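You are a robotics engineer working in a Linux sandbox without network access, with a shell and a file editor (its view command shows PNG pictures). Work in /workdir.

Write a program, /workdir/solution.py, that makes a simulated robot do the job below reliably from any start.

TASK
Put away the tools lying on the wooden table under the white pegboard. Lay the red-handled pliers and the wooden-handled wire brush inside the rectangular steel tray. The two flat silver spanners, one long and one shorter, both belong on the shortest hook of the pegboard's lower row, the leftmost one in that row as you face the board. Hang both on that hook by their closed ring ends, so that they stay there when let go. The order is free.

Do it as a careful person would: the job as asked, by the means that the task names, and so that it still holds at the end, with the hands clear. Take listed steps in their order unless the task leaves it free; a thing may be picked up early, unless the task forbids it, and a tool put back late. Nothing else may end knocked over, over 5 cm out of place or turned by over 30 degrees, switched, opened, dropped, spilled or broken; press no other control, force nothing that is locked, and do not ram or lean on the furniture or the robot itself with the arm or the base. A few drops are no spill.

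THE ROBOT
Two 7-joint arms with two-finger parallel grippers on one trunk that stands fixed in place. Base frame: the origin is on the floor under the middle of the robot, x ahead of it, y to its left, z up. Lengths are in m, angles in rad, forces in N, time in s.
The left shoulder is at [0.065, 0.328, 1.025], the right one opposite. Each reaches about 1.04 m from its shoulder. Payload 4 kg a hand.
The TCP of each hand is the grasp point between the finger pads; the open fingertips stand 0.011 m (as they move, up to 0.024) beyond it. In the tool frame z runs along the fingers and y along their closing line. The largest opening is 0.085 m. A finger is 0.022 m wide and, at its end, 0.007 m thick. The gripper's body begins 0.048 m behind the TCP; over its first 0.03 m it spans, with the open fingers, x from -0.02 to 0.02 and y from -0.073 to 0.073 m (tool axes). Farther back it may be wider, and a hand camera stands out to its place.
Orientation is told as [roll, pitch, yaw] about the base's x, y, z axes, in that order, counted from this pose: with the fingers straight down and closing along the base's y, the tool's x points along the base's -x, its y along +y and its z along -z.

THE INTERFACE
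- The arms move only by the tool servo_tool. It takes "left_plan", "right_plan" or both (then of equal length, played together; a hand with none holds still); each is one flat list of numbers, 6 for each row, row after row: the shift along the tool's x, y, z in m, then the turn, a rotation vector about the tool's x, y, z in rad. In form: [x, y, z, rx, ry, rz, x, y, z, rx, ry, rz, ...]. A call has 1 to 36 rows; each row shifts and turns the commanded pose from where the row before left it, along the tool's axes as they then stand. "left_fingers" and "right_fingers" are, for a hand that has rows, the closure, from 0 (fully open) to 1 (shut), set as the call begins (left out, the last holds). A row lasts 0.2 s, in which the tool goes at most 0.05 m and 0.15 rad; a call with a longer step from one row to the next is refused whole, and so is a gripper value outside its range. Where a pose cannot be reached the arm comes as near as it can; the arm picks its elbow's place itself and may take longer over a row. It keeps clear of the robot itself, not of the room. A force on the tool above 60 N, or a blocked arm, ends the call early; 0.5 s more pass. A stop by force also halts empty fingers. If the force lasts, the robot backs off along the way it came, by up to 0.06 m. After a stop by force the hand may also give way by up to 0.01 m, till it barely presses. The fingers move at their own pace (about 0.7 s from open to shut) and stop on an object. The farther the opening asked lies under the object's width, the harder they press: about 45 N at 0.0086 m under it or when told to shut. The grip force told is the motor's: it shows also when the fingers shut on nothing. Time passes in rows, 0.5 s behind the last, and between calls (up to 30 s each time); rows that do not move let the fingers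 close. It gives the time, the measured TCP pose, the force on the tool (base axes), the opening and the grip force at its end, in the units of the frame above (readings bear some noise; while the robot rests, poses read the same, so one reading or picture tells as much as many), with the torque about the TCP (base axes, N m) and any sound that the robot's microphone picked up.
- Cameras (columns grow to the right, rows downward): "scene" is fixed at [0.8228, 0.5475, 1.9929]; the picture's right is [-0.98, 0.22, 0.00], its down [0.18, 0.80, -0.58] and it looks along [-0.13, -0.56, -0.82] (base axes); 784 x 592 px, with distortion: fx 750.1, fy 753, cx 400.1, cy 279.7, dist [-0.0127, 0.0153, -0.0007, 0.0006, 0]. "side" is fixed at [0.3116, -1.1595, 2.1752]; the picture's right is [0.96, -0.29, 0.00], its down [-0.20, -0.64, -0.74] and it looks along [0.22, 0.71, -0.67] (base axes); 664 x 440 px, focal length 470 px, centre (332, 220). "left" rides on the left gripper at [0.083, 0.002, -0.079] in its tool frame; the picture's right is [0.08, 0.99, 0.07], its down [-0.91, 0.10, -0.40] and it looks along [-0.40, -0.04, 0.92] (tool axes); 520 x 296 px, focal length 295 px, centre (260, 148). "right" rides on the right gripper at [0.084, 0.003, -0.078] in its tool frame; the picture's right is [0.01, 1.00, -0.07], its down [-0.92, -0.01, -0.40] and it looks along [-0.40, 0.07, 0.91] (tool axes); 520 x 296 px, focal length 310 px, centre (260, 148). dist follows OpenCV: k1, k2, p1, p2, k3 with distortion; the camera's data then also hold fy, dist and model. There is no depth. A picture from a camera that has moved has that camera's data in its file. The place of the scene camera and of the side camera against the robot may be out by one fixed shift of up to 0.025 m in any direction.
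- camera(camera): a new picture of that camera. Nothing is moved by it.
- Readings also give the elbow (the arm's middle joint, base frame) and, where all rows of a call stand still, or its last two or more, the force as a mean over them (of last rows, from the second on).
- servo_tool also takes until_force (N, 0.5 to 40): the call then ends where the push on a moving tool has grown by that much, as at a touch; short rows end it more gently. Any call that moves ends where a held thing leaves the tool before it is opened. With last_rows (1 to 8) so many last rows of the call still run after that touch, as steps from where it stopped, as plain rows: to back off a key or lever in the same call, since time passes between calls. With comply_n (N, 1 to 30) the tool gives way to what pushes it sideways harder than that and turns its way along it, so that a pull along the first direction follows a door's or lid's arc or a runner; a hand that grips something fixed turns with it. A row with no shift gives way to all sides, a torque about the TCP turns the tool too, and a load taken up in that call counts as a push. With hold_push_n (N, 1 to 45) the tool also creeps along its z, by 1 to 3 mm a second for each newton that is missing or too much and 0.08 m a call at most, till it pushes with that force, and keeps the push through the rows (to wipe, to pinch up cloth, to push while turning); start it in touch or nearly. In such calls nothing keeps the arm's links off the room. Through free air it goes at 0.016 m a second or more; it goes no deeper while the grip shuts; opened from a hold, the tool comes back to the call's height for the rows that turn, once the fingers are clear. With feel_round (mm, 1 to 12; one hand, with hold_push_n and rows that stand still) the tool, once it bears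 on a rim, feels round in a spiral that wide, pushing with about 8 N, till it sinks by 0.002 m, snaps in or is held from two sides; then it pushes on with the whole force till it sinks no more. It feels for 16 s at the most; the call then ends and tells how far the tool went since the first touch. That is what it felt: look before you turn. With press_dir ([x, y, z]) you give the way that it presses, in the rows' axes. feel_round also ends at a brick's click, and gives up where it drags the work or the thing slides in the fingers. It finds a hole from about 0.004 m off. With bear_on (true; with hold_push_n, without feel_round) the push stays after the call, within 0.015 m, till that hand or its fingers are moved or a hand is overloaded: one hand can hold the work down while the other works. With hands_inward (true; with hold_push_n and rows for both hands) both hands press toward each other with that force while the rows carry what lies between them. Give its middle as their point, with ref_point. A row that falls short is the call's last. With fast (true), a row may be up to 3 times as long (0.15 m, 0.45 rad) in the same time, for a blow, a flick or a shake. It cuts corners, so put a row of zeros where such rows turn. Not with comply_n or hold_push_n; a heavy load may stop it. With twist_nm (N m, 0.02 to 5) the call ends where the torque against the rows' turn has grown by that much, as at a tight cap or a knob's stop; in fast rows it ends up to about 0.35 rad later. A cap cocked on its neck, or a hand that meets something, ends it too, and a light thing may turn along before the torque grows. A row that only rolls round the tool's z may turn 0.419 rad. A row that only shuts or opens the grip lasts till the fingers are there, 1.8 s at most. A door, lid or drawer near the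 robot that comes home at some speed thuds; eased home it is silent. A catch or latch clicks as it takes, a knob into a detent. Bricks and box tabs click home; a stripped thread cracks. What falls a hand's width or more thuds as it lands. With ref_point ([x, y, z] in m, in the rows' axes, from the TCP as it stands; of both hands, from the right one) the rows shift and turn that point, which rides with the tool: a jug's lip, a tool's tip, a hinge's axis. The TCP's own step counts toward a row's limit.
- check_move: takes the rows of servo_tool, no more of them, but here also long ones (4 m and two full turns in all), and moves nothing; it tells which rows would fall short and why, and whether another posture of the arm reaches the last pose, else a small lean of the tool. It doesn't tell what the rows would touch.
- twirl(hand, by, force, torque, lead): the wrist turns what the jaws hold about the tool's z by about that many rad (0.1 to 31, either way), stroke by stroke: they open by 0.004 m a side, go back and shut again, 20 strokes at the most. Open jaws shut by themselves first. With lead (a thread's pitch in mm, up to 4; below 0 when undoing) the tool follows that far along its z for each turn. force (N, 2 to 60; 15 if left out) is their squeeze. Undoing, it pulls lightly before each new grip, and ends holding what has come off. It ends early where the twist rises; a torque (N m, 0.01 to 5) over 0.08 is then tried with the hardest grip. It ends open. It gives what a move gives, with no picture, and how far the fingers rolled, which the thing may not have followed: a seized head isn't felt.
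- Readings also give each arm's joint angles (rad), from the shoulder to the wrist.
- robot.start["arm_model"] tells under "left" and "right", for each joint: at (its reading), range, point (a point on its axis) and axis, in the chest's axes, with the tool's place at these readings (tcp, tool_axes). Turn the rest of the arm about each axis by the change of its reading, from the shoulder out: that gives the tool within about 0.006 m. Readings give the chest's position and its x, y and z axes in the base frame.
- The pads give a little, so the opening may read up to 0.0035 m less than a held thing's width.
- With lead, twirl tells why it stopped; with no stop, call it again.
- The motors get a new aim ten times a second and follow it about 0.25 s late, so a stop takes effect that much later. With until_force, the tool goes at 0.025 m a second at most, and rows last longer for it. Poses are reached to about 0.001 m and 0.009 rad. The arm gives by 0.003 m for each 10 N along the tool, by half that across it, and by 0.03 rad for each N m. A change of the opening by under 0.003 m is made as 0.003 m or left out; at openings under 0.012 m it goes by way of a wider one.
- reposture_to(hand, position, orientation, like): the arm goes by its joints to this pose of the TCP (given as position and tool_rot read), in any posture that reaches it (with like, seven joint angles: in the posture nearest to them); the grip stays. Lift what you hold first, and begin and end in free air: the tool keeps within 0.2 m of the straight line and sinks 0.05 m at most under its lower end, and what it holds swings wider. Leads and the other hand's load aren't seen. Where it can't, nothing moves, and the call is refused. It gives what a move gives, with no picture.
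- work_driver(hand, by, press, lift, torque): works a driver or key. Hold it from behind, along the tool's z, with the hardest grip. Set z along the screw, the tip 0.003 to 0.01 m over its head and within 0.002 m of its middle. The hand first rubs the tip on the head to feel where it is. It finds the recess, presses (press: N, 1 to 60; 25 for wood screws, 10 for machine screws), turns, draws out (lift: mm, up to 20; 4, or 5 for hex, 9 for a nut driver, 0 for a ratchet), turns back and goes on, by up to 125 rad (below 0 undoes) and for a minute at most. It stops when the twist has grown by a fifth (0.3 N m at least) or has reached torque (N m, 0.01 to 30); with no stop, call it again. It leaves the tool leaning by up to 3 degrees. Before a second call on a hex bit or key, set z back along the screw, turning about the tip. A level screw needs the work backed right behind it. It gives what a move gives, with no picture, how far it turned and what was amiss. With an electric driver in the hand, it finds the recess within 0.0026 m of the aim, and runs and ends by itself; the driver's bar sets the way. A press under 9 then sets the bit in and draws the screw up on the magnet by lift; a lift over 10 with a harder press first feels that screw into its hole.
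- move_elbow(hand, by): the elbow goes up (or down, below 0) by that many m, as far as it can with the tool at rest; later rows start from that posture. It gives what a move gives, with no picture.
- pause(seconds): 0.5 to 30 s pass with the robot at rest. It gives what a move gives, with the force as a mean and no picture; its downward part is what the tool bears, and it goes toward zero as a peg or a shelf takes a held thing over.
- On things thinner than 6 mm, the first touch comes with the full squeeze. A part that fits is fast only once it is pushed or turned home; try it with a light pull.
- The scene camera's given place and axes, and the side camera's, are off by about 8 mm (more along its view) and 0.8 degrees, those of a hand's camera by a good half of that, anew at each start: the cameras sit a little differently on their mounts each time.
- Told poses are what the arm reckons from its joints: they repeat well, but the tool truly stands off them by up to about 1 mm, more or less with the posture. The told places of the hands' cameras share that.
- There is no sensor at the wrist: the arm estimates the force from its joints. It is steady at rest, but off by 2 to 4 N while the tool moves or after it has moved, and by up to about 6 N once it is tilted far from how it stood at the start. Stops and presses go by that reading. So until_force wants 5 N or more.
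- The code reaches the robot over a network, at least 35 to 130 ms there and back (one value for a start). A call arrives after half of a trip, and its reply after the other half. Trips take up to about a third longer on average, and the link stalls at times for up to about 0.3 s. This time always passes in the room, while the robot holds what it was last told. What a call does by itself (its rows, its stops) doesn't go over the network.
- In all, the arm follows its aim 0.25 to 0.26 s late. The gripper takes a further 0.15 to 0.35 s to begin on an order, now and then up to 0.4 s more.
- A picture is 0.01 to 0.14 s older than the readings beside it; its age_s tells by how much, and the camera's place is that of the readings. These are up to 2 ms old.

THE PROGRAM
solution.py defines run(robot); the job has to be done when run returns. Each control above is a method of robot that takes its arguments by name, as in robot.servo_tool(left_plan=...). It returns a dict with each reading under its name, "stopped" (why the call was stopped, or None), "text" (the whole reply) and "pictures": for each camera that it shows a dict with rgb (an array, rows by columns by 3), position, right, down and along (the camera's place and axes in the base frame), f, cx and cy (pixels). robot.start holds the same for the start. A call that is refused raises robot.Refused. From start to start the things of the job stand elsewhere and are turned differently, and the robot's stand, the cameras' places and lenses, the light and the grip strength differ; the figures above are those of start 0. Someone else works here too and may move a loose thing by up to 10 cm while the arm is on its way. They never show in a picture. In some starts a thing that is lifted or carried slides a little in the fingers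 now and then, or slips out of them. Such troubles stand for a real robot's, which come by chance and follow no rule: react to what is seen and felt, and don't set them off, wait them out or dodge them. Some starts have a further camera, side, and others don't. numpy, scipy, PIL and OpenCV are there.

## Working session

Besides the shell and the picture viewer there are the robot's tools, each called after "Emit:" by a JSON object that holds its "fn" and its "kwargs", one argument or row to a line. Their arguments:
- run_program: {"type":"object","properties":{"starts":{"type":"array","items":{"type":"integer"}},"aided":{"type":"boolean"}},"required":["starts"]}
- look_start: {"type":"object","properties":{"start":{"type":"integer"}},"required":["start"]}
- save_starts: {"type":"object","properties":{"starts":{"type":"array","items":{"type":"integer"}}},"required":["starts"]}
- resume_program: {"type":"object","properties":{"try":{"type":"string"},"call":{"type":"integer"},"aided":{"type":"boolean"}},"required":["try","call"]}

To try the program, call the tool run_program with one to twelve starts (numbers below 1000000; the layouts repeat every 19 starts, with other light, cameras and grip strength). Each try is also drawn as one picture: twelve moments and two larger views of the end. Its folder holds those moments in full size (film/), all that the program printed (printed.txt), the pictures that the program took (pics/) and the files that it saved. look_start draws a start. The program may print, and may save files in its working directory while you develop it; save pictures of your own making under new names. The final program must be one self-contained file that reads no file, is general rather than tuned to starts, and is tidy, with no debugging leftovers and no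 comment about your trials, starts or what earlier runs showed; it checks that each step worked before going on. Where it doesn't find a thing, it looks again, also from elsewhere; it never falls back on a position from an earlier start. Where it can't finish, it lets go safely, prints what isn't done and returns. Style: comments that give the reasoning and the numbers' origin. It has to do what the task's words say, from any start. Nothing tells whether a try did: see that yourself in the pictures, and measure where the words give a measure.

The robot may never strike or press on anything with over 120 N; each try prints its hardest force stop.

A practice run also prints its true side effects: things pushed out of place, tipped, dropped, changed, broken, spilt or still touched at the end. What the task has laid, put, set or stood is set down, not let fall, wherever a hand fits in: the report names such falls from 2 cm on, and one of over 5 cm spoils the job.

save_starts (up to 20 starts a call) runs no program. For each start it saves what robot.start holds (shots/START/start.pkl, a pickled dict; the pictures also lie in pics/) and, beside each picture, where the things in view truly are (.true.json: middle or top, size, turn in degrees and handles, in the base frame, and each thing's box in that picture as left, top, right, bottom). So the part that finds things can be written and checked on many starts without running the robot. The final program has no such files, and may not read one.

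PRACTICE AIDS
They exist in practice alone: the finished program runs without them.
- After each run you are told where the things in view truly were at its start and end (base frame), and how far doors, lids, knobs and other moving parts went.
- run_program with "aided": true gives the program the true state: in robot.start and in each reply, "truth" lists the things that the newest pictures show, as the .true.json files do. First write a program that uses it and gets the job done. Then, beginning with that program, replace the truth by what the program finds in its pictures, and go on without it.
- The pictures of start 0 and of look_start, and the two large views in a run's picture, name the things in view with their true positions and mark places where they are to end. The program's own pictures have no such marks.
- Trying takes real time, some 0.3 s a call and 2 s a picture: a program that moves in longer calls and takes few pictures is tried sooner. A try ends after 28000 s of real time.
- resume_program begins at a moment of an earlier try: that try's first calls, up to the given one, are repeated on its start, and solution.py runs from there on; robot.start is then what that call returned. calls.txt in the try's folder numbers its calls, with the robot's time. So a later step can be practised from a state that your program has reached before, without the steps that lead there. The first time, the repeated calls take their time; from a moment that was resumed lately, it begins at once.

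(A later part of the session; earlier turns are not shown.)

```bash
cd /workdir/dev; cat parts/70_plan.py
```

```text
# --------------------------------------------------------------------------------------
# Planning. A grip is the tool's pose in the thing's axes; it has to suit both the place
# where the thing lies and the place where it is to go.
# --------------------------------------------------------------------------------------

# The way of a ring's middle onto a prong: x and z in the hook's axes, and how far the ring
# leans towards the board. It first lies nearly square to the upturned tip, then rounds the
# bend and comes upright.
THREADING = np.array([(-0.095, 0.06, 50), (-0.0675, 0.0345, 50), (-0.058, 0.0205, 50),
                      (-0.0534, 0.011, 48), (-0.0484, 0.004, 34), (-0.042, 0.002, 20)])
RAKE_GAP = 0.03  # from a thing's far side to the middle of the fingers that are to rake it in


def fingertip(opening):
    """How far the fingers stand beyond the TCP: they swing on links 57 mm long."""
    return FINGERTIP - 0.057 + np.sqrt(0.057**2 - (opening / 2 - 0.0063) ** 2)


class Grip:
    """Fingers about a place of a thing, given by x, y and the direction in which the camera
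    stands out. The hand leans that way; with a positive lean the camera is on top. The
    purpose is to "lay", "hang", "shut" or "rake" the thing."""

    def __init__(self, thing, purpose, where, width, lean, cost):
        (x, y, direction), self.purpose, self.cost = where, purpose, cost
        self.width = width * thing.scale
        self.opening = min(self.width + 0.018, WIDEST)
        # The pad's part that touches is under where its middle line is 15 mm over its tip.
        ahead = (0.015 - PAD * abs(np.sin(lean))) / np.cos(lean) - fingertip(min(width, 0.048))
        self.pose = (shift(x * thing.scale, y, thing.shape.fingertips + 0.015)
                     @ turn(Z, direction) @ turn(Y, -lean) @ turn(X, np.pi) @ shift(z=ahead))
        half = self.opening / 2
        tip, root = (half + 0.007, fingertip(self.opening)), (half + 0.03, -0.028)
        finger = np.linspace([(-PAD, *tip), (PAD, *tip)], [(-0.018, *root), (0.018, *root)], 8)
        corners = np.vstack([  # of the finger's back, the knuckles, plug box, camera and wrist
            *finger,
            lattice([-0.02, 0.02], np.linspace(0, 0.07, 7), [-0.048, -0.08]),
            lattice([-0.063], [0.006, 0.02], np.linspace(-0.075, -0.115, 5)),
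            lattice([0.07, 0.11], [0, 0.045], [-0.075, -0.11]),
            lattice([-0.04, 0.04], [0.04], [-0.2, -0.35])])
        self.corners = place(self.pose, np.vstack([corners, corners * [1, -1, 1]]))


def carrying_grips(thing):
    holds = thing.shape.holds
    return [Grip(thing, "shut" if thing.shape.gapes else "lay", (x, 0, direction), width, lean * DEG,
                 (lean / 35) ** 2 + 20 * abs(x - holds[0, 0]) + (abs(x - holds[0, 0]) / 0.03) ** 2)
            for x, width in holds for lean in (-22, 0, 18, 33, 45) for direction in (0, np.pi)]


def hanging_grips(spanner, arm):
    """Grips that point the fingers at the ring, so that the hand is about level at the hook
    and its camera sees the ring. Only the fingers' corners reach the flat shaft, and they
    bear about 0.09 N m: so the grip stays within 25 mm of the point of balance."""
    grips = []
    for x, lean in lattice([0, 0.006, 0.012, 0.017], [42, 46, 50]):
        x *= (0.014 / spanner.shape.top) ** 2  # the lighter one may be held farther out
        grip = Grip(spanner, "hang", (x, 0, 0), spanner.shape.holds[2, 1], lean * DEG, 0)
        rim = place(spanner.ring, [[spanner.sizes[1], 0, spanner.shape.top / 2]])[0]
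        _, down, depth = within(grip.pose @ arm.mount @ arm.mount_error, rim)
        hidden = max(0, -down - depth * arm.half_view + 0.012)  # with room for it to slip
        grip.cost = 150 * hidden + 30 * x * (spanner.shape.top / 0.014) ** 2 + (lean - 42) / 40
        grips.append(grip)
    return grips


def above(poses):
    """Paths from over the clutter down to these poses."""
    return np.stack([shift(z=ABOVE_CLUTTER) @ poses, poses], -3)


def tightness(gap):
    """The cost of a gap: nothing from 2 cm on, and steeply more under 6 mm, which is what
    seeing and moving may be off by together."""
    return 3 * np.clip(1 - gap / 0.02, 0, 1) ** 2 + 40 * np.clip(1 - gap / 0.006, 0, 1) ** 2


class Planner:
    """Finds the next move of one thing: to its goal, or else to a better place on the table."""

    def __init__(self, room, thing):
        self.room, self.thing = room, thing
        self.obstacles = room.obstacles(but=thing)

    def gap(self, poses, points):
        points = place(poses, points)
        cells, height = self.room.cells(points), points[..., 2] - self.room.table
        return np.min([np.maximum(distance[cells], height - top).min(-1)
                       for distance, top in self.obstacles], 0)

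    def cost_at(self, arm, grip, poses):
        """What it costs to take or leave the thing at each of these poses."""
        return (grip.cost + arm.kin.effort(above(poses @ grip.pose))
                + tightness(self.gap(poses, grip.corners)))

    @cached_property
    def in_tray(self):
        """Poses in the tray, and their costs. The first tool keeps to the far long side, which
        leaves the near side to the second."""
        tray, outline = self.room.tray, self.thing.footprint
        x, y, angle = lattice(np.arange(-48, 49, 12) / 1000, np.arange(-72, 73, 12) / 1000,
                              np.arange(0, 360, 7.5) * DEG).T
        local = shift(x, y, TRAY_FLOOR) @ turn(Z, angle)
        inside = (np.abs(tray.outline).max(0) - np.abs(place(local, outline)))[..., :2].min((1, 2))
        keep = inside > 0.011  # the walls slope in by 5 mm
        poses, y = tray.pose @ local[keep], y[keep]
        gap = np.minimum(inside[keep] - 0.005, self.gap(poses, outline))
        costs = tightness(gap)
        if not any(self.room.lies_in_tray(other) for other in self.room.tools
                   if other is not self.thing):
            towards_robot = np.sign(y) * unit(within(tray.pose, np.zeros(3))[:2])[1]
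            costs += 250 * np.clip(0.042 - np.abs(y), 0, None) + 6 * towards_robot.clip(0)
        poses, costs = poses[gap > 0.004], costs[gap > 0.004]
        # Setting a tool down on one edge gains 9 cm of reach; from 16 degrees it settles flat.
        half = self.thing.shape.holds[0, 1] / 2
        rise = shift(z=max(0.28 * half, 0.28 * (half + 0.017) - self.thing.shape.fingertips))
        return (np.vstack([poses, *(poses @ rise @ turn(X, side * 16 * DEG) for side in (1, -1))]),
                np.r_[costs, costs + 2.5, costs + 2.5])

    @cached_property
    def on_table(self):
        """Poses on bare parts of the table, and their costs."""
        x, y, angle = lattice(np.arange(-0.6, -0.15, 0.04), np.arange(-0.9, 0.2, 0.04),
                              np.arange(0, 360, 20) * DEG).T
        poses = self.room.ground @ shift(x, y) @ turn(Z, angle)
        gap = self.room.bare_distance(self.thing)[
            self.room.cells(place(poses, self.thing.footprint))].min(-1)
        best = np.argsort(-gap)[:300]
        best = best[gap[best] > 0.012]
        return poses[best], tightness(gap[best] / 2)

    def onto_hook(self, ring):
        """The tool's poses that hang a ring, given in the tool's axes. Two rings don't fit
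        side by side, so the first goes deep onto its prong and the second stays at the front
        of the other."""
        outer, inner = self.thing.sizes[1:3]
        deep = not self.room.hung
        # Halfway between touching its own prong with the hole and the other with the rim.
        y = np.sign(self.thing.prong) * max(PRONG_Y, (outer + inner) / 2 - 0.0007)
        x, z, lean = np.vstack([THREADING, (-0.02 if deep else -0.04, 0.001, 6)]).T
        return (self.room.board @ shift(x, y, z) @ turn(Y, (lean - 90) * DEG)
                @ np.linalg.inv(ring))

    def to_goal(self, arm, grip):
        """The cost of bringing the thing to its goal in this grip, and its pose in the tray."""
        if grip.purpose == "hang":
            path = self.onto_hook(np.linalg.inv(grip.pose) @ self.thing.ring)
            return arm.kin.effort(np.array([[arm.in_free_air(path[0]), *path]]))[0], None
        poses, costs = self.in_tray
        if not len(poses):
            return np.inf, None
        # Postures are dear to compute, so only for the roomiest of the poses in reach.
        rough = costs + tightness(self.gap(poses, grip.corners))
        rough += 1000 * (arm.kin.spare_reach(above(poses @ grip.pose)).min(-1) < 0.007)
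        few = np.argsort(rough)[:80]
        total = costs[few] + self.cost_at(arm, grip, poses[few]) - grip.cost
        return total.min(), poses[few[total.argmin()]]

    def carries(self, arms):
        """Moves straight to the goal, and by way of another place on the table."""
        thing, here = self.thing, self.thing.pose[None]
        if isinstance(thing, Spanner):
            last = [(arms[0], grip) for grip in hanging_grips(thing, arms[0])]
        else:
            last = [(arm, grip) for arm in arms for grip in carrying_grips(thing)]
        last = [(arm, grip, *self.to_goal(arm, grip)) for arm, grip in last]
        last = [move for move in last if np.isfinite(move[2])]
        moves = [(cost + self.cost_at(arm, grip, here)[0], arm, grip, goal)
                 for arm, grip, cost, goal in last]
        detour = 6 + min((move[2] + move[1].cost for move in last), default=np.inf)
        if min((move[0] for move in moves), default=0) > detour and len(self.on_table[0]):
            stops, costs = self.on_table
            onward = 6 + costs + np.min([cost + self.cost_at(arm, grip, stops)
                                         for arm, grip, cost, _ in last], 0)
            for arm in arms:
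                for grip in carrying_grips(thing):
                    taking = self.cost_at(arm, grip, here)[0]
                    if np.isfinite(taking):
                        total = taking + self.cost_at(arm, grip, stops) - grip.cost + onward
                        moves.append((total.min(), arm, grip, stops[total.argmin()]))
        return moves

    def rakes(self, arm):
        """A thing that lies across the arm's way is out of reach 0.2 m sooner, as the hand can
        only lean along it. Spread fingers set down behind it can still draw it nearer."""
        thing, moves = self.thing, []
        far = -np.sign(within(thing.pose, arm.kin.shoulder)[1])
        x, width = thing.shape.holds[0]
        for lean, way in lattice([25, 35, 45], [0.04, 0.08, 0.12]):
            grip = Grip(thing, "rake", (x, far * (width / 2 + RAKE_GAP), far * np.pi / 2), 0.05, lean * DEG, 0)
            poses = thing.pose @ shift(y=-far * np.linspace(0, way + RAKE_GAP, 12))
            cost = self.cost_at(arm, grip, poses) + tightness(self.gap(poses, thing.footprint))
            moves.append((40 - 30 * way + cost.max(), arm, grip, thing.pose @ shift(y=-far * way)))
        return moves

    def next_move(self, arms, variety):
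        """The cost, the arm, the grip and the thing's next pose (None for the hook, which the
        first arm serves). Costs are shaken by up to `variety`, so that what has failed isn't
        tried for ever."""
        thing = self.thing
        if thing.shape.gapes:
            moves = [(self.cost_at(arm, grip, thing.pose[None])[0], arm, grip, thing.pose)
                     for arm in arms for grip in carrying_grips(thing)]
        else:
            moves = self.carries(arms)
        if not self.room.lies_in_tray(thing):
            moves += [move for arm in arms for move in self.rakes(arm)]
        return min(moves, key=lambda move: move[0] + variety * CHANCE.random(),
                   default=(np.inf, None, None, None))
```

```bash
cd /workdir/dev; cat parts/80_handle.py
```

```text
# --------------------------------------------------------------------------------------
# Handling: one move of one thing, from the grip to the release.
# --------------------------------------------------------------------------------------

FEELING = 0.0075  # m/s; a stop comes 0.25 s late, which then adds only 2 mm or 6 N


class Mishap(Trouble):
    """A thing has moved or slipped, which says nothing against the plan."""


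class Handling:
    def __init__(self, planner, arm, grip):
        self.planner, self.room, self.thing = planner, planner.room, planner.thing
        self.arm, self.grip = arm, grip
        self.held = None  # the thing's pose in the tool's axes

    def bring_to(self, goal):
        """Take the thing to its goal, or else back to where it lay."""
        origin, purpose = self.thing.pose, self.grip.purpose
        try:
            self.reach_down()
            if purpose == "rake":
                self.rake(goal)
            elif purpose == "shut":
                self.arm.move(opening=0, rest=4)
            elif purpose == "lay":
                self.pick_up()
                self.lay(goal)
            else:
                self.pick_up()
                self.hang()
        finally:
            if len(self.arm.load) and self.holds():
                note("put back")  # DEV
                self.put_back(origin)
            self.arm.load = self.arm.load[:0]
            self.arm.move(opening=self.grip.opening, rest=1)
            self.arm.withdraw()
            self.arm.move(opening=WIDEST, rest=1)

    def see_again(self):
        """Refine the thing's pose, which may also have changed while the arm was on its way,
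        and return the grip's. From so near, an outline may fit with as little as 0.33."""
        thing = self.thing
        if self.grip.purpose != "rake":  # a rake has the thing behind its fingers
            match = Match([self.arm.look()], thing.shape, thing.pose, thing.scale)
            note("%.2f/%.0f" % (match.likeness, apart(match.pose, thing.pose) * 1e3))  # DEV
            if match.likeness < 0.28 or apart(match.pose, thing.pose) > 0.016:
                raise Mishap(f"the {thing.name} is no longer where it was")
            thing.pose = match.pose
        return thing.pose @ self.grip.pose

    def feel_down(self, at):
        """Lower the open fingers till they touch, and tell how far that is over the surface
        that the thing was taken to lie on."""
        arm, room = self.arm, self.room
        floor = shift(z=-self.thing.shape.fingertips) @ at
        arm.move(shift(z=0.008) @ floor, until_force=12)
        for _ in range(2):  # the force is only estimated, so an early touch has to be felt twice
            if arm.move(shift(z=-0.012) @ floor, speed=FEELING, until_force=6):
                note("notouch")  # DEV
                return 0.0  # the fingers are beyond the table's edge
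            felt = place(arm.pose @ np.linalg.inv(self.grip.pose), self.grip.corners)[:, 2].min()
            rise = felt - room.table
            note("z%.1f" % (rise * 1e3))  # DEV
            if rise < 0.002:
                break
        # The thinnest shaft is 6 mm thick; by sight alone, the table is known only about that well.
        if rise > (0.005 if room.table_touched else 0.008):
            raise Trouble(f"a finger came down on something next to the {self.thing.name}")
        if rise < -0.002 or not room.table_touched:
            room.note_touch(felt)
        return rise

    def reach_down(self):
        arm, thing, grip, shape = self.arm, self.thing, self.grip, self.thing.shape
        at = thing.pose @ grip.pose
        if not arm.travel(shift(z=0.1) @ at, at):
            raise Trouble(f"the {arm.side} hand doesn't get to the {thing.name}")
        just_above = shift(z=shape.top - shape.fingertips + 0.012) @ self.see_again()
        if not arm.move(just_above, opening=grip.opening, until_force=12):
            raise Trouble(f"something is in the way to the {thing.name}")
        at = self.see_again()
        arm.move(shift(z=self.feel_down(at)) @ at, speed=0.03)

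    def rake(self, goal):
        start = shift(z=0.001) @ self.arm.aim
        way = (goal - self.thing.pose)[:3, 3]
        self.arm.move(start, shift(*way + unit(way) * (RAKE_GAP - PAD)) @ start, until_force=12)
        self.thing.pose = goal

    def pick_up(self):
        arm, thing, shape = self.arm, self.thing, self.thing.shape
        arm.move(opening=0, rest=4)
        note("w%.1f" % (arm.read("width") * 1e3))  # DEV
        if abs(arm.read("width") - self.grip.width) > 0.005:
            raise Trouble(f"the fingers didn't close on the {thing.name} as planned")
        self.see_again()
        self.held, thing.pose = np.linalg.inv(arm.pose) @ thing.pose, None
        self.room.laid = [tool for tool in self.room.laid if tool is not thing]
        arm.load = place(self.held, np.vstack([thing.footprint, thing.footprint + shape.top * Z]))
        arm.move(shift(z=0.02) @ arm.aim, speed=0.03)

    def holds(self):
        return self.arm.read("width") > 0.004

    def check_hold(self):
        self.thing.last_seen = self.arm.pose[:3, 3]
        if not self.holds():
            raise Mishap(f"the {self.thing.name} slipped from the fingers")

    def carry(self, *path):
        self.check_hold()
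        self.arm.withdraw()
        self.check_hold()
        arrived = self.arm.travel(*path)
        self.check_hold()
        if not arrived:
            raise Trouble(f"the {self.arm.side} hand doesn't get the {self.thing.name} to its place")

    def lower(self, at):
        """Lower the load till it rests, and tell whether that is where it should."""
        self.arm.move(shift(z=0.05) @ at, speed=0.1)
        self.check_hold()
        self.arm.move(shift(z=-0.003) @ at, until_force=8)
        self.check_hold()
        note("dz%.0f" % ((self.arm.pose - at)[2, 3] * 1e3))  # DEV
        return self.arm.pose[2, 3] - at[2, 3] < 0.012

    def let_go(self, away):
        self.arm.move(opening=self.grip.opening, rest=4)
        self.arm.load = self.arm.load[:0]
        self.arm.move(away, speed=0.06)

    def put_back(self, origin):
        at = origin @ self.grip.pose
        if self.arm.travel(shift(z=0.13) @ at, at):
            self.arm.move(shift(z=0.05) @ at, speed=0.1)
        if self.holds():  # from wherever it has got to, the load goes down till it rests
            self.arm.move(shift(z=at[2, 3] - self.arm.aim[2, 3] - 0.003) @ self.arm.aim, until_force=8)
        self.thing.pose, self.thing.last_seen = origin, self.arm.pose[:3, 3]
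        self.let_go(shift(z=0.06) @ self.arm.aim)

    def check_tray(self):
        """Past the load only a part of the rim shows, so the tray counts as moved only if its
        rim fits clearly better elsewhere."""
        tray, views = self.room.tray, [self.arm.look(self.arm.load)]
        old, *others = (Match(views, tray.shape, pose, tray.scale) for pose in
                        [tray.pose, *candidates(self.room, views, tray.shape, tray.scale)])
        best = max((match for match in [old, *others] if match.shares.sum() >= 0.8 * old.shares.sum()),
                   key=lambda match: match.likeness + 0.15 * (match is old))
        note("tray %.2f/%.0f" % (best.likeness, np.linalg.norm((best.pose - tray.pose)[:3, 3]) * 1e3))  # DEV
        if np.linalg.norm((best.pose - tray.pose)[:3, 3]) > 0.015 or best.likeness < 0.15:
            tray.pose = None
            raise Trouble("the tray is no longer where it was")

    def lay(self, goal):
        arm, room = self.arm, self.room
        at = goal @ np.linalg.inv(self.held)
        self.carry(shift(z=0.13) @ at, at)
        into_tray = room.is_over_tray(goal[None, :3, 3])
        if into_tray:
            self.check_tray()
        if not self.lower(at):
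            raise Trouble(f"the {self.thing.name} came down on something")
        self.let_go(shift(z=0.06) @ arm.aim)
        self.thing.pose = shift(*goal[:2, 3], room.table) @ turn(Z, heading(goal))
        if into_tray:
            room.laid.append(self.thing)

    def see_ring(self):
        """Measure where the ring is in the hand, and tell how far that is from what was thought."""
        before = self.held @ self.thing.ring
        self.held, likeness = ring_in_hand(self.arm.look(), self.thing, self.held)
        change = step_between(before, self.held @ self.thing.ring)
        note("ring %.2f" % likeness, (change[:3] * 1e3).round().astype(int))  # DEV
        if likeness < 0.31:  # true fits have 0.35 to 0.6, false ones up to 0.29
            raise Trouble(f"the {self.thing.name}'s ring isn't to be seen in the hand")
        return np.linalg.norm(change[:3])

    def hang(self):
        arm = self.arm

        def way():
            return self.planner.onto_hook(self.held @ self.thing.ring)

        self.carry(*way())
        for _ in range(4):
            # The ring is measured before the bare board, and again right before the tip.
            self.see_ring()
            if not arm.move(*way()[:2], speed=0.04):
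                break
            if self.see_ring() < 0.004 and self.thread(way()):
                self.let_go(arm.aim @ shift(z=-0.07))
                self.room.hung.append(self.thing)
                return
            arm.move(way()[0], speed=0.04)
            self.check_hold()
        self.check_hold()
        raise Trouble(f"the {self.thing.name}'s ring doesn't go onto the hook")

    def thread(self, way):
        """Lead the ring along the prong, and tell whether the prong then bears it: within the
        hole's radius, lowering has to meet a force. If not, go back the way it came."""
        arm = self.arm
        arm.move(*way[1:], speed=0.025, until_force=10)
        self.check_hold()
        reached = np.argmin([apart(arm.pose, pose) for pose in way])
        if reached >= len(way) - 3:  # past the tip
            arm.move(shift(z=-0.018) @ arm.aim, speed=FEELING, until_force=7)
            self.check_hold()
            note("bear", reached, bool(arm.reply["stopped"]), round((arm.pose - way[reached])[2, 3] * 1e3))  # DEV
            if arm.reply["stopped"]:
                return True
        arm.move(*way[reached:0:-1], speed=0.025, until_force=15)
        self.check_hold()
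        note("BACK", reached, bool(arm.reply["stopped"]))  # DEV
        return bool(arm.reply["stopped"])  # a ring that can't be drawn off is on the prong
```

```bash
cd /workdir/dev; cat parts/90_job.py shim.py
```

```text
# --------------------------------------------------------------------------------------
# The job.
# --------------------------------------------------------------------------------------

AHEAD = np.array([0, -0.5, 0, 2.1, 0, -0.35, 0])  # a level camera, on a hand kept near the trunk
# Azimuth, elevation and roll of views, for the board after an added distance. Only the
# changes of roll and distance tell the mount's error from the board's place.
BOARD_VIEWS = ((0.2, -0.25, 0.15, -0.8), (0, -0.2, -0.3, 0), (0.2, 0.25, -0.3, 0.8), (0, 0.25, 0.2, 0))
HOOK_VIEWS = ((0.45, -0.15, 0), (0, -0.5, 0.4), (-0.45, -0.15, 0), (0, 0.3, -0.3))
# Views from 0.48 m at these points (in the hook's axes) overlap, and cover the table.
TABLE_SPOTS = [(-0.35, -0.05, 0), (-0.5, -0.25, 0), (-0.33, -0.4, 0), (-0.5, -0.55, 0), (-0.45, -0.78, 0)]


class Job:
    def __init__(self, robot):
        self.room = Room()
        self.arms = [Arm(robot, side, self.room) for side in ("left", "right")]
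        self.busy = None

    def use(self, arm):
        """One arm works at a time, and the other keeps out of its way."""
        if self.busy not in (None, arm):
            self.busy.withdraw()
            if not (self.busy.swing(PARKED) or self.busy.swing(PARKED)):
                raise Trouble(f"the {self.busy.side} arm doesn't get out of the way")
        self.busy = arm
        return arm

    def by_distance(self, point):
        return sorted(self.arms, key=lambda arm: np.linalg.norm(arm.kin.shoulder - point))

    def survey(self):
        for arm in self.arms[::-1]:
            self.use(arm).reposture(arm.kin.forward(UNFOLDED)[0], UNFOLDED)
        for step in (self.find_board, self.find_hook, self.calibrate_second_arm, self.find_table):
            for aside in (0, 0.07, -0.07):  # a step that fails looks again from elsewhere
                try:
                    step(aside)
                    break
                except Trouble as trouble:
                    print(f"Looking again: {trouble}.")
            else:
                raise Trouble("the workplace can't be made out")

    def find_board(self, aside):
        """Look round from left to right, and so meet the board's left edge first."""
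        arm, views, guesses = self.use(self.arms[aside > 0]), [], []
        for azimuth in (-0.75, -0.15, 0.45, 1.05):
            arm.swing(np.r_[azimuth + 3 * aside, AHEAD[1:]])
            views.append(arm.look())
            guesses.append(guess_board(views[-1]))
            if guesses[-1][0] > 120:  # most of the board
                break
        count, plane = max(guesses, key=lambda guess: guess[0])
        if count < 70:  # fewer holes leave the plane uncertain
            raise Trouble("no pegboard is in sight")
        holes = np.vstack([spots[regular(spots, HOLE_PITCH)[0] > 0.6]
                           for spots in (view.holes_on(plane) for view in views)])
        self.room.board = plane @ shift(0, holes[:, 0].max() - 0.05, np.percentile(holes[:, 1], [2, 98]).mean())
        self.arms = self.by_distance(self.room.board[:3, 3])
        note("board", int(count), self.arms[0].side)  # DEV

    def calibrate(self, arm, aside):
        """Calibrate a hand camera on the board, and return its views and what they show."""
        board = self.room.board
        target = place(board, [[0, aside, -0.02]])[0]
        ahead, left, _ = -within(board, arm.kin.shoulder) + aside * Y
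        azimuth = heading(board) + 0.8 * np.arctan2(left, ahead)  # nearly as the shoulder sees it
        nearest, distances = max(0.3, np.hypot(ahead, left) - 0.8), np.arange(0.3, 1, 0.02)
        views = [self.use(arm).look_from(gaze(target, distances, azimuth + off, *rest),
                                         30 * abs(distances - nearest - farther))
                 for farther, off, *rest in BOARD_VIEWS]
        error, plane, holes = adjust(views, board, 0.05 if arm is self.arms[0] else 0.001)
        arm.mount_error = arm.mount_error @ error
        between = place(plane, np.insert(holes + HOLE_PITCH / 2, 0, 0, axis=1))
        arm.white = np.median(np.vstack([view.sample(hues(view.rgb), between)[view.sample(view.clear, between) > 0.99]
                                         for view in views]), 0)
        note("cal", adjust.info[0], "Ez%.1f/%.1f" % (adjust.info[2][2], adjust.info[3][2]))  # DEV
        return views, plane, holes

    def calibrate_second_arm(self, aside):
        arm = self.arms[1]
        self.calibrate(arm, np.clip(within(self.room.board, arm.kin.shoulder)[1], -0.55, -0.15) + aside)

    def find_hook(self, aside):
        """The hook is sought along the board's left edge, under the upper row. The camera that
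        will watch the rings measures it, so that its errors cancel."""
        room, arm = self.room, self.arms[0]
        views, plane, holes = self.calibrate(arm, aside - 0.13)
        room.board = plane @ shift(0, holes[:, 0].max() - 0.05)
        guesses = fit_hook(views, room.board, np.arange(-0.13, 0.08, 0.003), np.arange(-0.22, 0.1, 0.003))
        note("hook", *("%.2f" % g[0] for g in guesses))  # DEV
        _, guess = max(guesses, key=lambda guess: guess[0])
        target = place(guess, [[-0.03, 0, 0]])[0]
        distance, around, askance = lattice(np.arange(0.2, 0.4, 0.02), np.arange(-2, 3) * 0.15, [-0.4, 0, 0.4]).T
        close = [arm.look_from(gaze(target, distance, heading(guess) + off + around, *rest) @ turn(Y, askance),
                               30 * distance + 8 * abs(around) + abs(askance)) for off, *rest in HOOK_VIEWS]
        error, plane, _ = adjust(views + close, guess, 0.05)
        arm.mount_error = arm.mount_error @ error
        near = np.arange(-0.02, 0.021, 0.002)
        (likeness, hook), *_ = fit_hook(close, plane, near, near)
        note("Ez%.1f" % adjust.info[2][2], "%.2f" % likeness, place(hook, [[-0.0334, 0, 0.005]])[0].round(3))  # DEV
        if likeness < 0.18:  # the hook has 0.25 to 0.4, a patch of holes up to 0.1
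            raise Trouble("the short hook isn't at the board's left edge")
        room.board = hook

    def look_down(self, points, distance, azimuth, variety=0.0):
        """A view of points on the table, best from above and with its long side across the
        azimuth. They are kept out of the picture's lowest third, where the fingers are."""
        room = self.room
        middle = within(room.ground, np.mean(points, 0)).clip([-0.7, -0.95, 0], [-0.15, 0.15, 0])
        middle, = place(room.ground, [middle])
        around, elevation = lattice(np.arange(-180, 180, 30), [-85, -75, -65, -55]).T * DEG
        cameras = gaze(middle, distance, azimuth + around, elevation) @ turn(X, -7 * DEG)
        _, down, depth = place(np.linalg.inv(cameras), points).T
        costs = (2 * np.sin(around) ** 2 + 4 * (elevation + 85 * DEG) ** 2
                 + 10 * (down > 0.09 * depth).mean(0) + variety * CHANCE.random(len(around)))
        return self.use(self.by_distance(middle)[0]).look_from(cameras, costs)

    def look_over_table(self, aside):
        spots = place(self.room.ground @ shift(aside / 2, aside), TABLE_SPOTS)
        spots = sorted(spots, key=lambda spot: self.by_distance(spot)[0] is not self.busy)
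        return [self.look_down([spot], 0.48, heading(self.room.board)) for spot in spots]

    def take_in(self, *views):
        """Note what the views show, and return the things seen."""
        room = self.room
        seen = locate(room, views, [thing for thing in (room.tray, *room.tools) if thing not in room.hung])
        room.note_clutter(views)
        return seen

    def find_table(self, aside):
        views = self.look_over_table(aside)
        self.room.table = table_height(self.room, views)
        seen = self.take_in(*views)
        note("table %.3f" % self.room.table, *("%s%.2f" % (t.name[0], t.likeness) for t in seen))  # DEV
        if self.room.tray not in seen:
            raise Trouble("the tray isn't to be seen")
        self.room.note_table_edges()

    def look_closely(self, thing, variety=0.0):
        """Tell whether a picture that the thing nearly fills shows it."""
        if thing.pose is None:
            return False
        distance = 0.42 if thing is self.room.tray else 0.32
        return thing in self.take_in(
            self.look_down(place(thing.pose, thing.outline), distance, heading(thing.pose) + np.pi / 2, variety))

    def find(self, thing, variety):
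        """Look where the thing was, then around that place, then over the whole table."""
        if self.look_closely(thing, variety):
            return True
        if thing.last_seen is not None:
            note("wide")  # DEV
            self.take_in(self.look_down([thing.last_seen], 0.5, heading(self.room.board), variety))
            if self.look_closely(thing, variety + 1):
                return True
        if thing in self.room.spanners:
            self.inspect_hook()
            if thing in self.room.hung:
                return True
        note("all")  # DEV
        self.take_in(*self.look_over_table(CHANCE.uniform(-0.07, 0.07)))
        return self.look_closely(thing, variety + 2)

    def inspect_hook(self):
        """Note which spanners hang. Only from the left do both show their flanks."""
        room, arm = self.room, self.use(self.arms[0])
        unseen, room.hung = [spanner for spanner in room.spanners if spanner.pose is None], []
        distances = np.arange(0.38, 0.5, 0.03)
        for off, elevation in ((-0.22, -0.15), (-0.35, -0.1), (-0.1, 0)):
            if unseen:
                view = arm.look_from(gaze(place(room.board, [[-0.03, 0, -0.11]])[0], distances,
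                                          heading(room.board) + off, elevation), 30 * distances)
                note("hung", *("%.2f" % hanging_likeness(view, room.board, s) for s in room.spanners))  # DEV
                # A spanner that hangs there has 0.28 or more, the bare board up to 0.17.
                room.hung += [spanner for spanner in unseen
                              if hanging_likeness(view, room.board, spanner) > 0.22]
                unseen = [spanner for spanner in unseen if spanner not in room.hung]

    def is_done(self, tool):
        return tool in self.room.hung or (tool in self.room.laid and self.room.lies_in_tray(tool))

    def put_away(self, tool, cost_limit):
        room, variety = self.room, 0.0
        for _ in range(8):
            if self.is_done(tool):
                return
            note("\n" + tool.name)  # DEV
            try:
                if room.tray.pose is None or variety:
                    self.find(room.tray, variety)
                if not self.find(tool, variety):
                    print(f"The {tool.name} isn't to be seen on the table.")
                    return
                if room.tray.pose is None or self.is_done(tool):
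                    continue
                planner = Planner(room, tool)
                cost, arm, grip, goal = planner.next_move(self.arms, variety)
                note("%.2f" % tool.likeness, arm and grip.purpose + arm.side[0].upper() + "%.0f(%.0f)" % (np.arcsin(grip.pose[2, 0]) / DEG, cost))  # DEV
                if cost > cost_limit:
                    return
                Handling(planner, self.use(arm), grip).bring_to(goal)
                if tool in room.hung:
                    self.inspect_hook()
                elif tool in room.laid:
                    self.look_closely(room.tray)
            except Trouble as trouble:
                print(f"Trying again: {trouble}.")
                variety += 0 if isinstance(trouble, Mishap) else 1.5

    def do(self):
        self.survey()
        # A tool that is hemmed in waits for the second round, when the others are out of its way.
        for cost_limit in (20, 200, 200):
            for tool in self.room.tools:
                self.put_away(tool, cost_limit)
            # Later work may have undone earlier work.
            self.find(self.room.tray, 0)
            self.inspect_hook()
            if all(map(self.is_done, self.room.tools)):
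                return


def run(robot):
    job = Job(robot)
    try:
        job.do()
    except Trouble as trouble:
        print(f"Giving up: {trouble}.")
    left = [tool.name for tool in job.room.tools if not job.is_done(tool)]
    print(f"Not put away: {', '.join(left)}." if left else "All four tools are put away.")


# DEV SHIM
import pickle,sys,traceback
LOG=[];MOVES=[];JOBS=[]
NOTES=[];_print=print
def note(*a): NOTES.append(' '.join(map(str,a))+(' @%.0f '%JOBS[-1].busy.reply['t'] if a and str(a[0])[0]=='\n' else ' '))
def _quiet(*a): NOTES.append('<'+' '.join(map(str,a)).replace('Trying again: ','')+'> ')
def _tags():
    f=sys._getframe(2);o=[]
    while f and f.f_code.co_name!='run':
        if f.f_code.co_name not in('look_from','look_down','<listcomp>','do','put_away','bring_to','survey'): o.append(f.f_code.co_name)
        f=f.f_back
    return ' '.join(o)
def _state():
    r=JOBS[-1].room
    return dict(board=r.board,table=r.table,things={t.name:(t.pose,t.scale,t.shapes.index(t.shape)) for t in [r.tray]+r.tools},hung=[t.name for t in r.hung],laid=[t.name for t in r.laid],maps=np.packbits([r.covered,r.pale,r.green,r.off_table,r.beside_table]))
_vi=View.__init__
def _view(s,picture,arm,*w):
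    _vi(s,picture,arm,*w)
    if JOBS: LOG.append(dict(picture,tag=_tags(),cam=arm.side,tool=arm.pose,width=float(arm.read('width')),E=arm.mount_error,white=arm.white,way=w,t=arm.reply['t'],state=_state(),q=arm.read('joint angles')))
View.__init__=_view
_ji=Job.__init__
class _Spy:
    def __init__(s,r): s.r=r;s.start=r.start;s.Refused=r.Refused
    def __getattr__(s,n):
        def f(**k):
            try: o=getattr(s.r,n)(**k)
            except s.r.Refused as e:
                MOVES.append(dict(call=n,tag=_tags(),refused=str(e)));note('REFUSED');raise
            MOVES.append(dict({a:b for a,b in o.items() if a not in('pictures','text','truth')},call=n,tag=_tags(),args={a:b for a,b in k.items() if 'plan' not in a},side=k.get('hand') or k.get('camera') or ('left' if 'left_plan' in k else 'right')))
            if o.get('stopped') and 'until_force' not in k: note('STOP@%.0f'%o['t'],o['stopped'][-30:])
            return o
        return f
def _job(s,robot): _ji(s,_Spy(robot));JOBS.append(s)
Job.__init__=_job
_run=run
def run(robot):
    globals()['print']=_quiet
    try: _run(robot)
    except Exception: _print(traceback.format_exc()[-700:])
    finally: open('notes.txt','w').write(''.join(NOTES)+'\n');_print(sum(n[0]=='<' for n in NOTES)-1,NOTES[-1]);pickle.dump(dict(views=LOG,moves=MOVES,end=_state(),start={k:v for k,v in robot.start.items() if k!='pictures'}),open('job.pkl','wb'))
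```

Emit:
{"fn": "run_program", "kwargs": {
  "starts": [1,7,12,14,5,6,8,17,18,20,21,23]
}}

```text
start 1: the program ran to its end; ended at 968 s after 465 calls; force stops 0; side effects: none; picture: runs/027_start1/film.png
truly, at the start (base frame, m): pliers middle [0.703, -0.184, 0.773], turned 26.0 degrees; sample tray middle [0.928, -0.356, 0.788], turned 78.0 degrees; wire brush middle [0.791, 0.027, 0.785], turned 129.0 degrees; spanner middle [0.563, -0.033, 0.771], turned -60.0 degrees; bottom left pegboard hook top [0.783, 0.508, 1.427], turned -51.0 degrees; spanner middle [0.699, 0.002, 0.77], turned 126.0 degrees; intake form middle [0.429, 0.24, 0.766], its own corners [[0.302, 0.223, 0.766], [0.403, 0.114, 0.766], [0.557, 0.257, 0.766], [0.456, 0.365, 0.766]], 100% lying open
truly, at the end (base frame, m): pliers middle [0.915, -0.308, 0.777], turned 58.0 degrees; sample tray middle [0.924, -0.354, 0.788], turned 79.0 degrees; wire brush middle [0.949, -0.349, 0.789], turned -130.0 degrees; spanner middle [0.785, 0.522, 1.301], turned -124.0 degrees; bottom left pegboard hook top [0.783, 0.508, 1.427], turned -51.0 degrees; spanner middle [0.784, 0.493, 1.326], turned -120.0 degrees; paint brush middle [0.905, 0.379, 1.525], turned -141.0 degrees
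7 <All four tools are put away.>

start 7: the program ran to its end; ended at 627 s after 285 calls; force stops 0; side effects: none; picture: runs/027_start7/film.png
truly, at the start (base frame, m): pliers middle [0.518, -0.191, 0.776], turned 32.0 degrees; sample tray middle [0.589, -0.538, 0.79], turned -86.0 degrees; wire brush middle [0.74, -0.083, 0.788], turned 65.0 degrees; spanner middle [0.5, 0.001, 0.774], turned -88.0 degrees; bottom left pegboard hook top [1.02, 0.274, 1.43], turned -87.0 degrees; spanner middle [0.624, -0.032, 0.773], turned 109.0 degrees; intake form middle [0.577, 0.259, 0.768], its own corners [[0.463, 0.319, 0.769], [0.482, 0.173, 0.768], [0.69, 0.199, 0.768], [0.671, 0.346, 0.768]], 100% lying open
truly, at the end (base frame, m): pliers middle [0.543, -0.501, 0.78], turned -116.0 degrees; sample tray middle [0.589, -0.538, 0.79], turned -86.0 degrees; wire brush middle [0.636, -0.536, 0.792], turned -101.0 degrees; spanner middle [1.03, 0.284, 1.304], turned -160.0 degrees; bottom left pegboard hook top [1.02, 0.274, 1.43], turned -87.0 degrees; spanner middle [1.013, 0.261, 1.328], turned -164.0 degrees; paint brush middle [1.045, 0.097, 1.528], turned -177.0 degrees
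0 <All four tools are put away.>

start 12: the program ran to its end; ended at 684 s after 305 calls; force stops 0; side effects: none; picture: runs/027_start12/film.png
truly, at the start (base frame, m): pliers middle [0.714, -0.147, 0.777], turned -172.0 degrees; sample tray middle [0.885, -0.316, 0.791], turned 39.0 degrees; wire brush middle [0.771, 0.026, 0.789], turned 122.0 degrees; spanner middle [0.5, 0.042, 0.775], turned -57.0 degrees; bottom left pegboard hook top [0.768, 0.56, 1.431], turned -51.0 degrees; spanner middle [0.681, 0.06, 0.774], turned 129.0 degrees; intake form middle [0.417, 0.289, 0.769], its own corners [[0.29, 0.271, 0.77], [0.391, 0.163, 0.769], [0.544, 0.306, 0.769], [0.443, 0.414, 0.769]], 100% lying open
truly, at the end (base frame, m): pliers middle [0.897, -0.266, 0.781], turned -163.0 degrees; sample tray middle [0.885, -0.316, 0.791], turned 39.0 degrees; wire brush middle [0.914, -0.351, 0.793], turned -157.0 degrees; spanner middle [0.77, 0.573, 1.305], turned -125.0 degrees; bottom left pegboard hook top [0.768, 0.56, 1.431], turned -51.0 degrees; spanner middle [0.769, 0.544, 1.329], turned -125.0 degrees; paint brush middle [0.892, 0.431, 1.529], turned -141.0 degrees
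1 <All four tools are put away.>

start 14: the program ran to its end; ended at 564 s after 255 calls; force stops 0; side effects: none; picture: runs/027_start14/film.png
truly, at the start (base frame, m): pliers middle [0.489, -0.277, 0.759], turned 97.0 degrees; sample tray middle [0.635, -0.586, 0.774], turned -159.0 degrees; wire brush middle [0.689, -0.339, 0.772], turned -9.0 degrees; spanner middle [0.564, -0.087, 0.757], turned 80.0 degrees; bottom left pegboard hook top [1.022, 0.216, 1.414], turned -84.0 degrees; spanner middle [0.668, -0.128, 0.756], turned 107.0 degrees
truly, at the end (base frame, m): pliers middle [0.593, -0.566, 0.763], turned -151.0 degrees; sample tray middle [0.635, -0.586, 0.774], turned -159.0 degrees; wire brush middle [0.655, -0.626, 0.776], turned 36.0 degrees; spanner middle [1.033, 0.227, 1.288], turned -161.0 degrees; bottom left pegboard hook top [1.022, 0.216, 1.414], turned -84.0 degrees; spanner middle [1.017, 0.203, 1.312], turned -160.0 degrees; paint brush middle [1.054, 0.04, 1.512], turned -174.0 degrees
1 <All four tools are put away.>

start 5: the program ran to its end; ended at 1168 s after 527 calls; force stops 0; side effects: none; picture: runs/027_start5/film.png
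truly, at the start (base frame, m): pliers middle [0.68, 0.048, 0.765], turned -63.0 degrees; sample tray middle [0.931, -0.13, 0.78], turned -175.0 degrees; wire brush middle [0.795, 0.234, 0.778], turned -41.0 degrees; spanner middle [0.59, 0.291, 0.763], turned -137.0 degrees; bottom left pegboard hook top [0.752, 0.723, 1.42], turned -47.0 degrees; spanner middle [0.706, 0.168, 0.762], turned -62.0 degrees; intake form middle [0.42, 0.428, 0.758], its own corners [[0.295, 0.402, 0.758], [0.403, 0.301, 0.758], [0.546, 0.455, 0.758], [0.437, 0.556, 0.758]], 100% lying open
truly, at the end (base frame, m): pliers middle [0.922, -0.185, 0.769], turned -17.0 degrees; sample tray middle [0.931, -0.13, 0.78], turned -175.0 degrees; wire brush middle [0.931, -0.081, 0.782], turned -176.0 degrees; spanner middle [0.751, 0.736, 1.294], turned -124.0 degrees; bottom left pegboard hook top [0.752, 0.723, 1.42], turned -47.0 degrees; spanner middle [0.753, 0.708, 1.318], turned -123.0 degrees; paint brush middle [0.884, 0.603, 1.518], turned -137.0 degrees
8 <All four tools are put away.>

start 6: the program ran to its end; ended at 490 s after 225 calls; force stops 0; side effects: none; picture: runs/027_start6/film.png
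truly, at the start (base frame, m): pliers middle [0.362, 0.512, 0.766], turned -54.0 degrees; sample tray middle [0.794, 0.184, 0.781], turned -169.0 degrees; wire brush middle [0.56, 0.623, 0.779], turned -51.0 degrees; spanner middle [0.467, 0.54, 0.764], turned 131.0 degrees; bottom left pegboard hook top [0.6, 1.011, 1.42], turned -47.0 degrees; spanner middle [0.536, 0.565, 0.763], turned 129.0 degrees
truly, at the end (base frame, m): pliers middle [0.842, 0.165, 0.77], turned 177.0 degrees; sample tray middle [0.794, 0.184, 0.781], turned -169.0 degrees; wire brush middle [0.784, 0.229, 0.783], turned -154.0 degrees; spanner middle [0.602, 1.026, 1.294], turned -120.0 degrees; bottom left pegboard hook top [0.6, 1.011, 1.42], turned -47.0 degrees; spanner middle [0.603, 0.998, 1.319], turned -126.0 degrees; paint brush middle [0.732, 0.891, 1.519], turned -137.0 degrees
0 <All four tools are put away.>

start 8: the program ran to its end; ended at 569 s after 265 calls; force stops 0; side effects: none; picture: runs/027_start8/film.png
truly, at the start (base frame, m): pliers middle [0.557, 0.242, 0.768], turned 137.0 degrees; sample tray middle [0.858, 0.071, 0.783], turned -52.0 degrees; wire brush middle [0.594, 0.53, 0.781], turned -30.0 degrees; spanner middle [0.51, 0.393, 0.766], turned 125.0 degrees; bottom left pegboard hook top [0.626, 0.919, 1.423], turned -45.0 degrees; spanner middle [0.577, 0.412, 0.765], turned 121.0 degrees
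truly, at the end (base frame, m): pliers middle [0.836, 0.053, 0.772], turned 159.0 degrees; sample tray middle [0.858, 0.071, 0.783], turned -52.0 degrees; wire brush middle [0.896, 0.102, 0.785], turned -37.0 degrees; spanner middle [0.625, 0.933, 1.297], turned -123.0 degrees; bottom left pegboard hook top [0.626, 0.919, 1.423], turned -45.0 degrees; spanner middle [0.628, 0.905, 1.321], turned -130.0 degrees; paint brush middle [0.762, 0.804, 1.521], turned -135.0 degrees
2 <All four tools are put away.>

start 17: the program ran to its end; ended at 575 s after 265 calls; force stops 0; side effects: none; picture: runs/027_start17/film.png
truly, at the start (base frame, m): pliers middle [0.506, 0.036, 0.778], turned 59.0 degrees; sample tray middle [0.63, -0.367, 0.792], turned -72.0 degrees; wire brush middle [0.758, 0.1, 0.79], turned 102.0 degrees; spanner middle [0.593, 0.176, 0.776], turned 98.0 degrees; bottom left pegboard hook top [0.992, 0.466, 1.432], turned -83.0 degrees; spanner middle [0.671, 0.143, 0.774], turned 86.0 degrees; intake form middle [0.55, 0.425, 0.77], its own corners [[0.433, 0.478, 0.77], [0.461, 0.332, 0.77], [0.667, 0.372, 0.77], [0.639, 0.517, 0.77]], 100% lying open
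truly, at the end (base frame, m): pliers middle [0.616, -0.408, 0.781], turned 109.0 degrees; sample tray middle [0.63, -0.367, 0.792], turned -72.0 degrees; wire brush middle [0.674, -0.347, 0.794], turned 123.0 degrees; spanner middle [1.001, 0.477, 1.306], turned -163.0 degrees; bottom left pegboard hook top [0.992, 0.466, 1.432], turned -83.0 degrees; spanner middle [0.987, 0.454, 1.33], turned -170.0 degrees; paint brush middle [1.028, 0.291, 1.53], turned -173.0 degrees
1 <All four tools are put away.>

start 18: the program ran to its end; ended at 912 s after 374 calls; force stops 0; side effects: none; picture: runs/027_start18/film.png
truly, at the start (base frame, m): pliers middle [0.514, -0.12, 0.761], turned -2.0 degrees; sample tray middle [0.615, -0.321, 0.776], turned -173.0 degrees; wire brush middle [0.735, 0.036, 0.773], turned 108.0 degrees; spanner middle [0.568, 0.101, 0.759], turned 91.0 degrees; bottom left pegboard hook top [1.0, 0.409, 1.415], turned -86.0 degrees; spanner middle [0.675, -0.061, 0.758], turned 106.0 degrees; intake form middle [0.557, 0.387, 0.754], its own corners [[0.442, 0.445, 0.754], [0.464, 0.299, 0.753], [0.671, 0.329, 0.753], [0.65, 0.476, 0.754]], 100% lying open
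truly, at the end (base frame, m): pliers middle [0.636, -0.287, 0.765], turned 6.0 degrees; sample tray middle [0.615, -0.321, 0.776], turned -173.0 degrees; wire brush middle [0.619, -0.366, 0.777], turned 173.0 degrees; spanner middle [0.742, 0.345, 0.863], turned 152.0 degrees; bottom left pegboard hook top [1.0, 0.409, 1.415], turned -86.0 degrees; spanner middle [1.014, 0.398, 1.312], turned -157.0 degrees; paint brush middle [1.028, 0.233, 1.513], turned -176.0 degrees
5 <Not put away: long spanner.>

start 20: the program ran to its end; ended at 1562 s after 706 calls; force stops 0; side effects: none; picture: runs/027_start20/film.png
truly, at the start (base frame, m): pliers middle [0.703, -0.184, 0.773], turned 26.0 degrees; sample tray middle [0.928, -0.356, 0.788], turned 78.0 degrees; wire brush middle [0.791, 0.027, 0.785], turned 129.0 degrees; spanner middle [0.563, -0.033, 0.771], turned -60.0 degrees; bottom left pegboard hook top [0.783, 0.508, 1.427], turned -51.0 degrees; spanner middle [0.699, 0.002, 0.77], turned 126.0 degrees; intake form middle [0.429, 0.24, 0.766], its own corners [[0.302, 0.223, 0.766], [0.403, 0.114, 0.766], [0.557, 0.257, 0.766], [0.456, 0.365, 0.766]], 100% lying open
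truly, at the end (base frame, m): pliers middle [0.926, -0.3, 0.777], turned 46.0 degrees; sample tray middle [0.926, -0.355, 0.788], turned 78.0 degrees; wire brush middle [0.948, -0.351, 0.789], turned -132.0 degrees; spanner middle [0.785, 0.523, 1.301], turned -125.0 degrees; bottom left pegboard hook top [0.783, 0.508, 1.427], turned -51.0 degrees; spanner middle [0.784, 0.494, 1.326], turned -125.0 degrees; paint brush middle [0.905, 0.379, 1.525], turned -141.0 degrees
14 <Not put away: long spanner.>

start 21: the program ran to its end; ended at 552 s after 254 calls; force stops 0; side effects: none; picture: runs/027_start21/film.png
truly, at the start (base frame, m): pliers middle [0.495, 0.306, 0.759], turned -34.0 degrees; sample tray middle [0.896, 0.041, 0.774], turned -88.0 degrees; wire brush middle [0.808, 0.286, 0.772], turned -124.0 degrees; spanner middle [0.432, 0.499, 0.757], turned -119.0 degrees; bottom left pegboard hook top [0.646, 0.905, 1.414], turned -43.0 degrees; spanner middle [0.649, 0.393, 0.756], turned -53.0 degrees
truly, at the end (base frame, m): pliers middle [0.877, 0.01, 0.763], turned 138.0 degrees; sample tray middle [0.896, 0.041, 0.774], turned -88.0 degrees; wire brush middle [0.931, 0.047, 0.776], turned 115.0 degrees; spanner middle [0.646, 0.919, 1.288], turned -116.0 degrees; bottom left pegboard hook top [0.646, 0.905, 1.414], turned -43.0 degrees; spanner middle [0.649, 0.891, 1.312], turned -119.0 degrees; paint brush middle [0.786, 0.794, 1.512], turned -134.0 degrees
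0 <All four tools are put away.>

start 23: the program ran to its end; ended at 633 s after 283 calls; force stops 0; side effects: none; picture: runs/027_start23/film.png
truly, at the start (base frame, m): pliers middle [0.669, -0.172, 0.766], turned 45.0 degrees; sample tray middle [0.854, -0.349, 0.781], turned -118.0 degrees; wire brush middle [0.787, 0.081, 0.778], turned 140.0 degrees; spanner middle [0.602, 0.026, 0.764], turned 119.0 degrees; bottom left pegboard hook top [0.766, 0.553, 1.42], turned -50.0 degrees; spanner middle [0.719, 0.039, 0.763], turned 144.0 degrees; intake form middle [0.417, 0.279, 0.759], its own corners [[0.29, 0.26, 0.759], [0.392, 0.153, 0.758], [0.544, 0.298, 0.758], [0.442, 0.405, 0.758]], 100% lying open
truly, at the end (base frame, m): pliers middle [0.846, -0.316, 0.77], turned 31.0 degrees; sample tray middle [0.854, -0.349, 0.781], turned -118.0 degrees; wire brush middle [0.893, -0.372, 0.782], turned -134.0 degrees; spanner middle [0.766, 0.566, 1.294], turned -127.0 degrees; bottom left pegboard hook top [0.766, 0.553, 1.42], turned -50.0 degrees; spanner middle [0.766, 0.538, 1.318], turned -128.0 degrees; paint brush middle [0.89, 0.425, 1.518], turned -140.0 degrees
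1 <All four tools are put away.>
```

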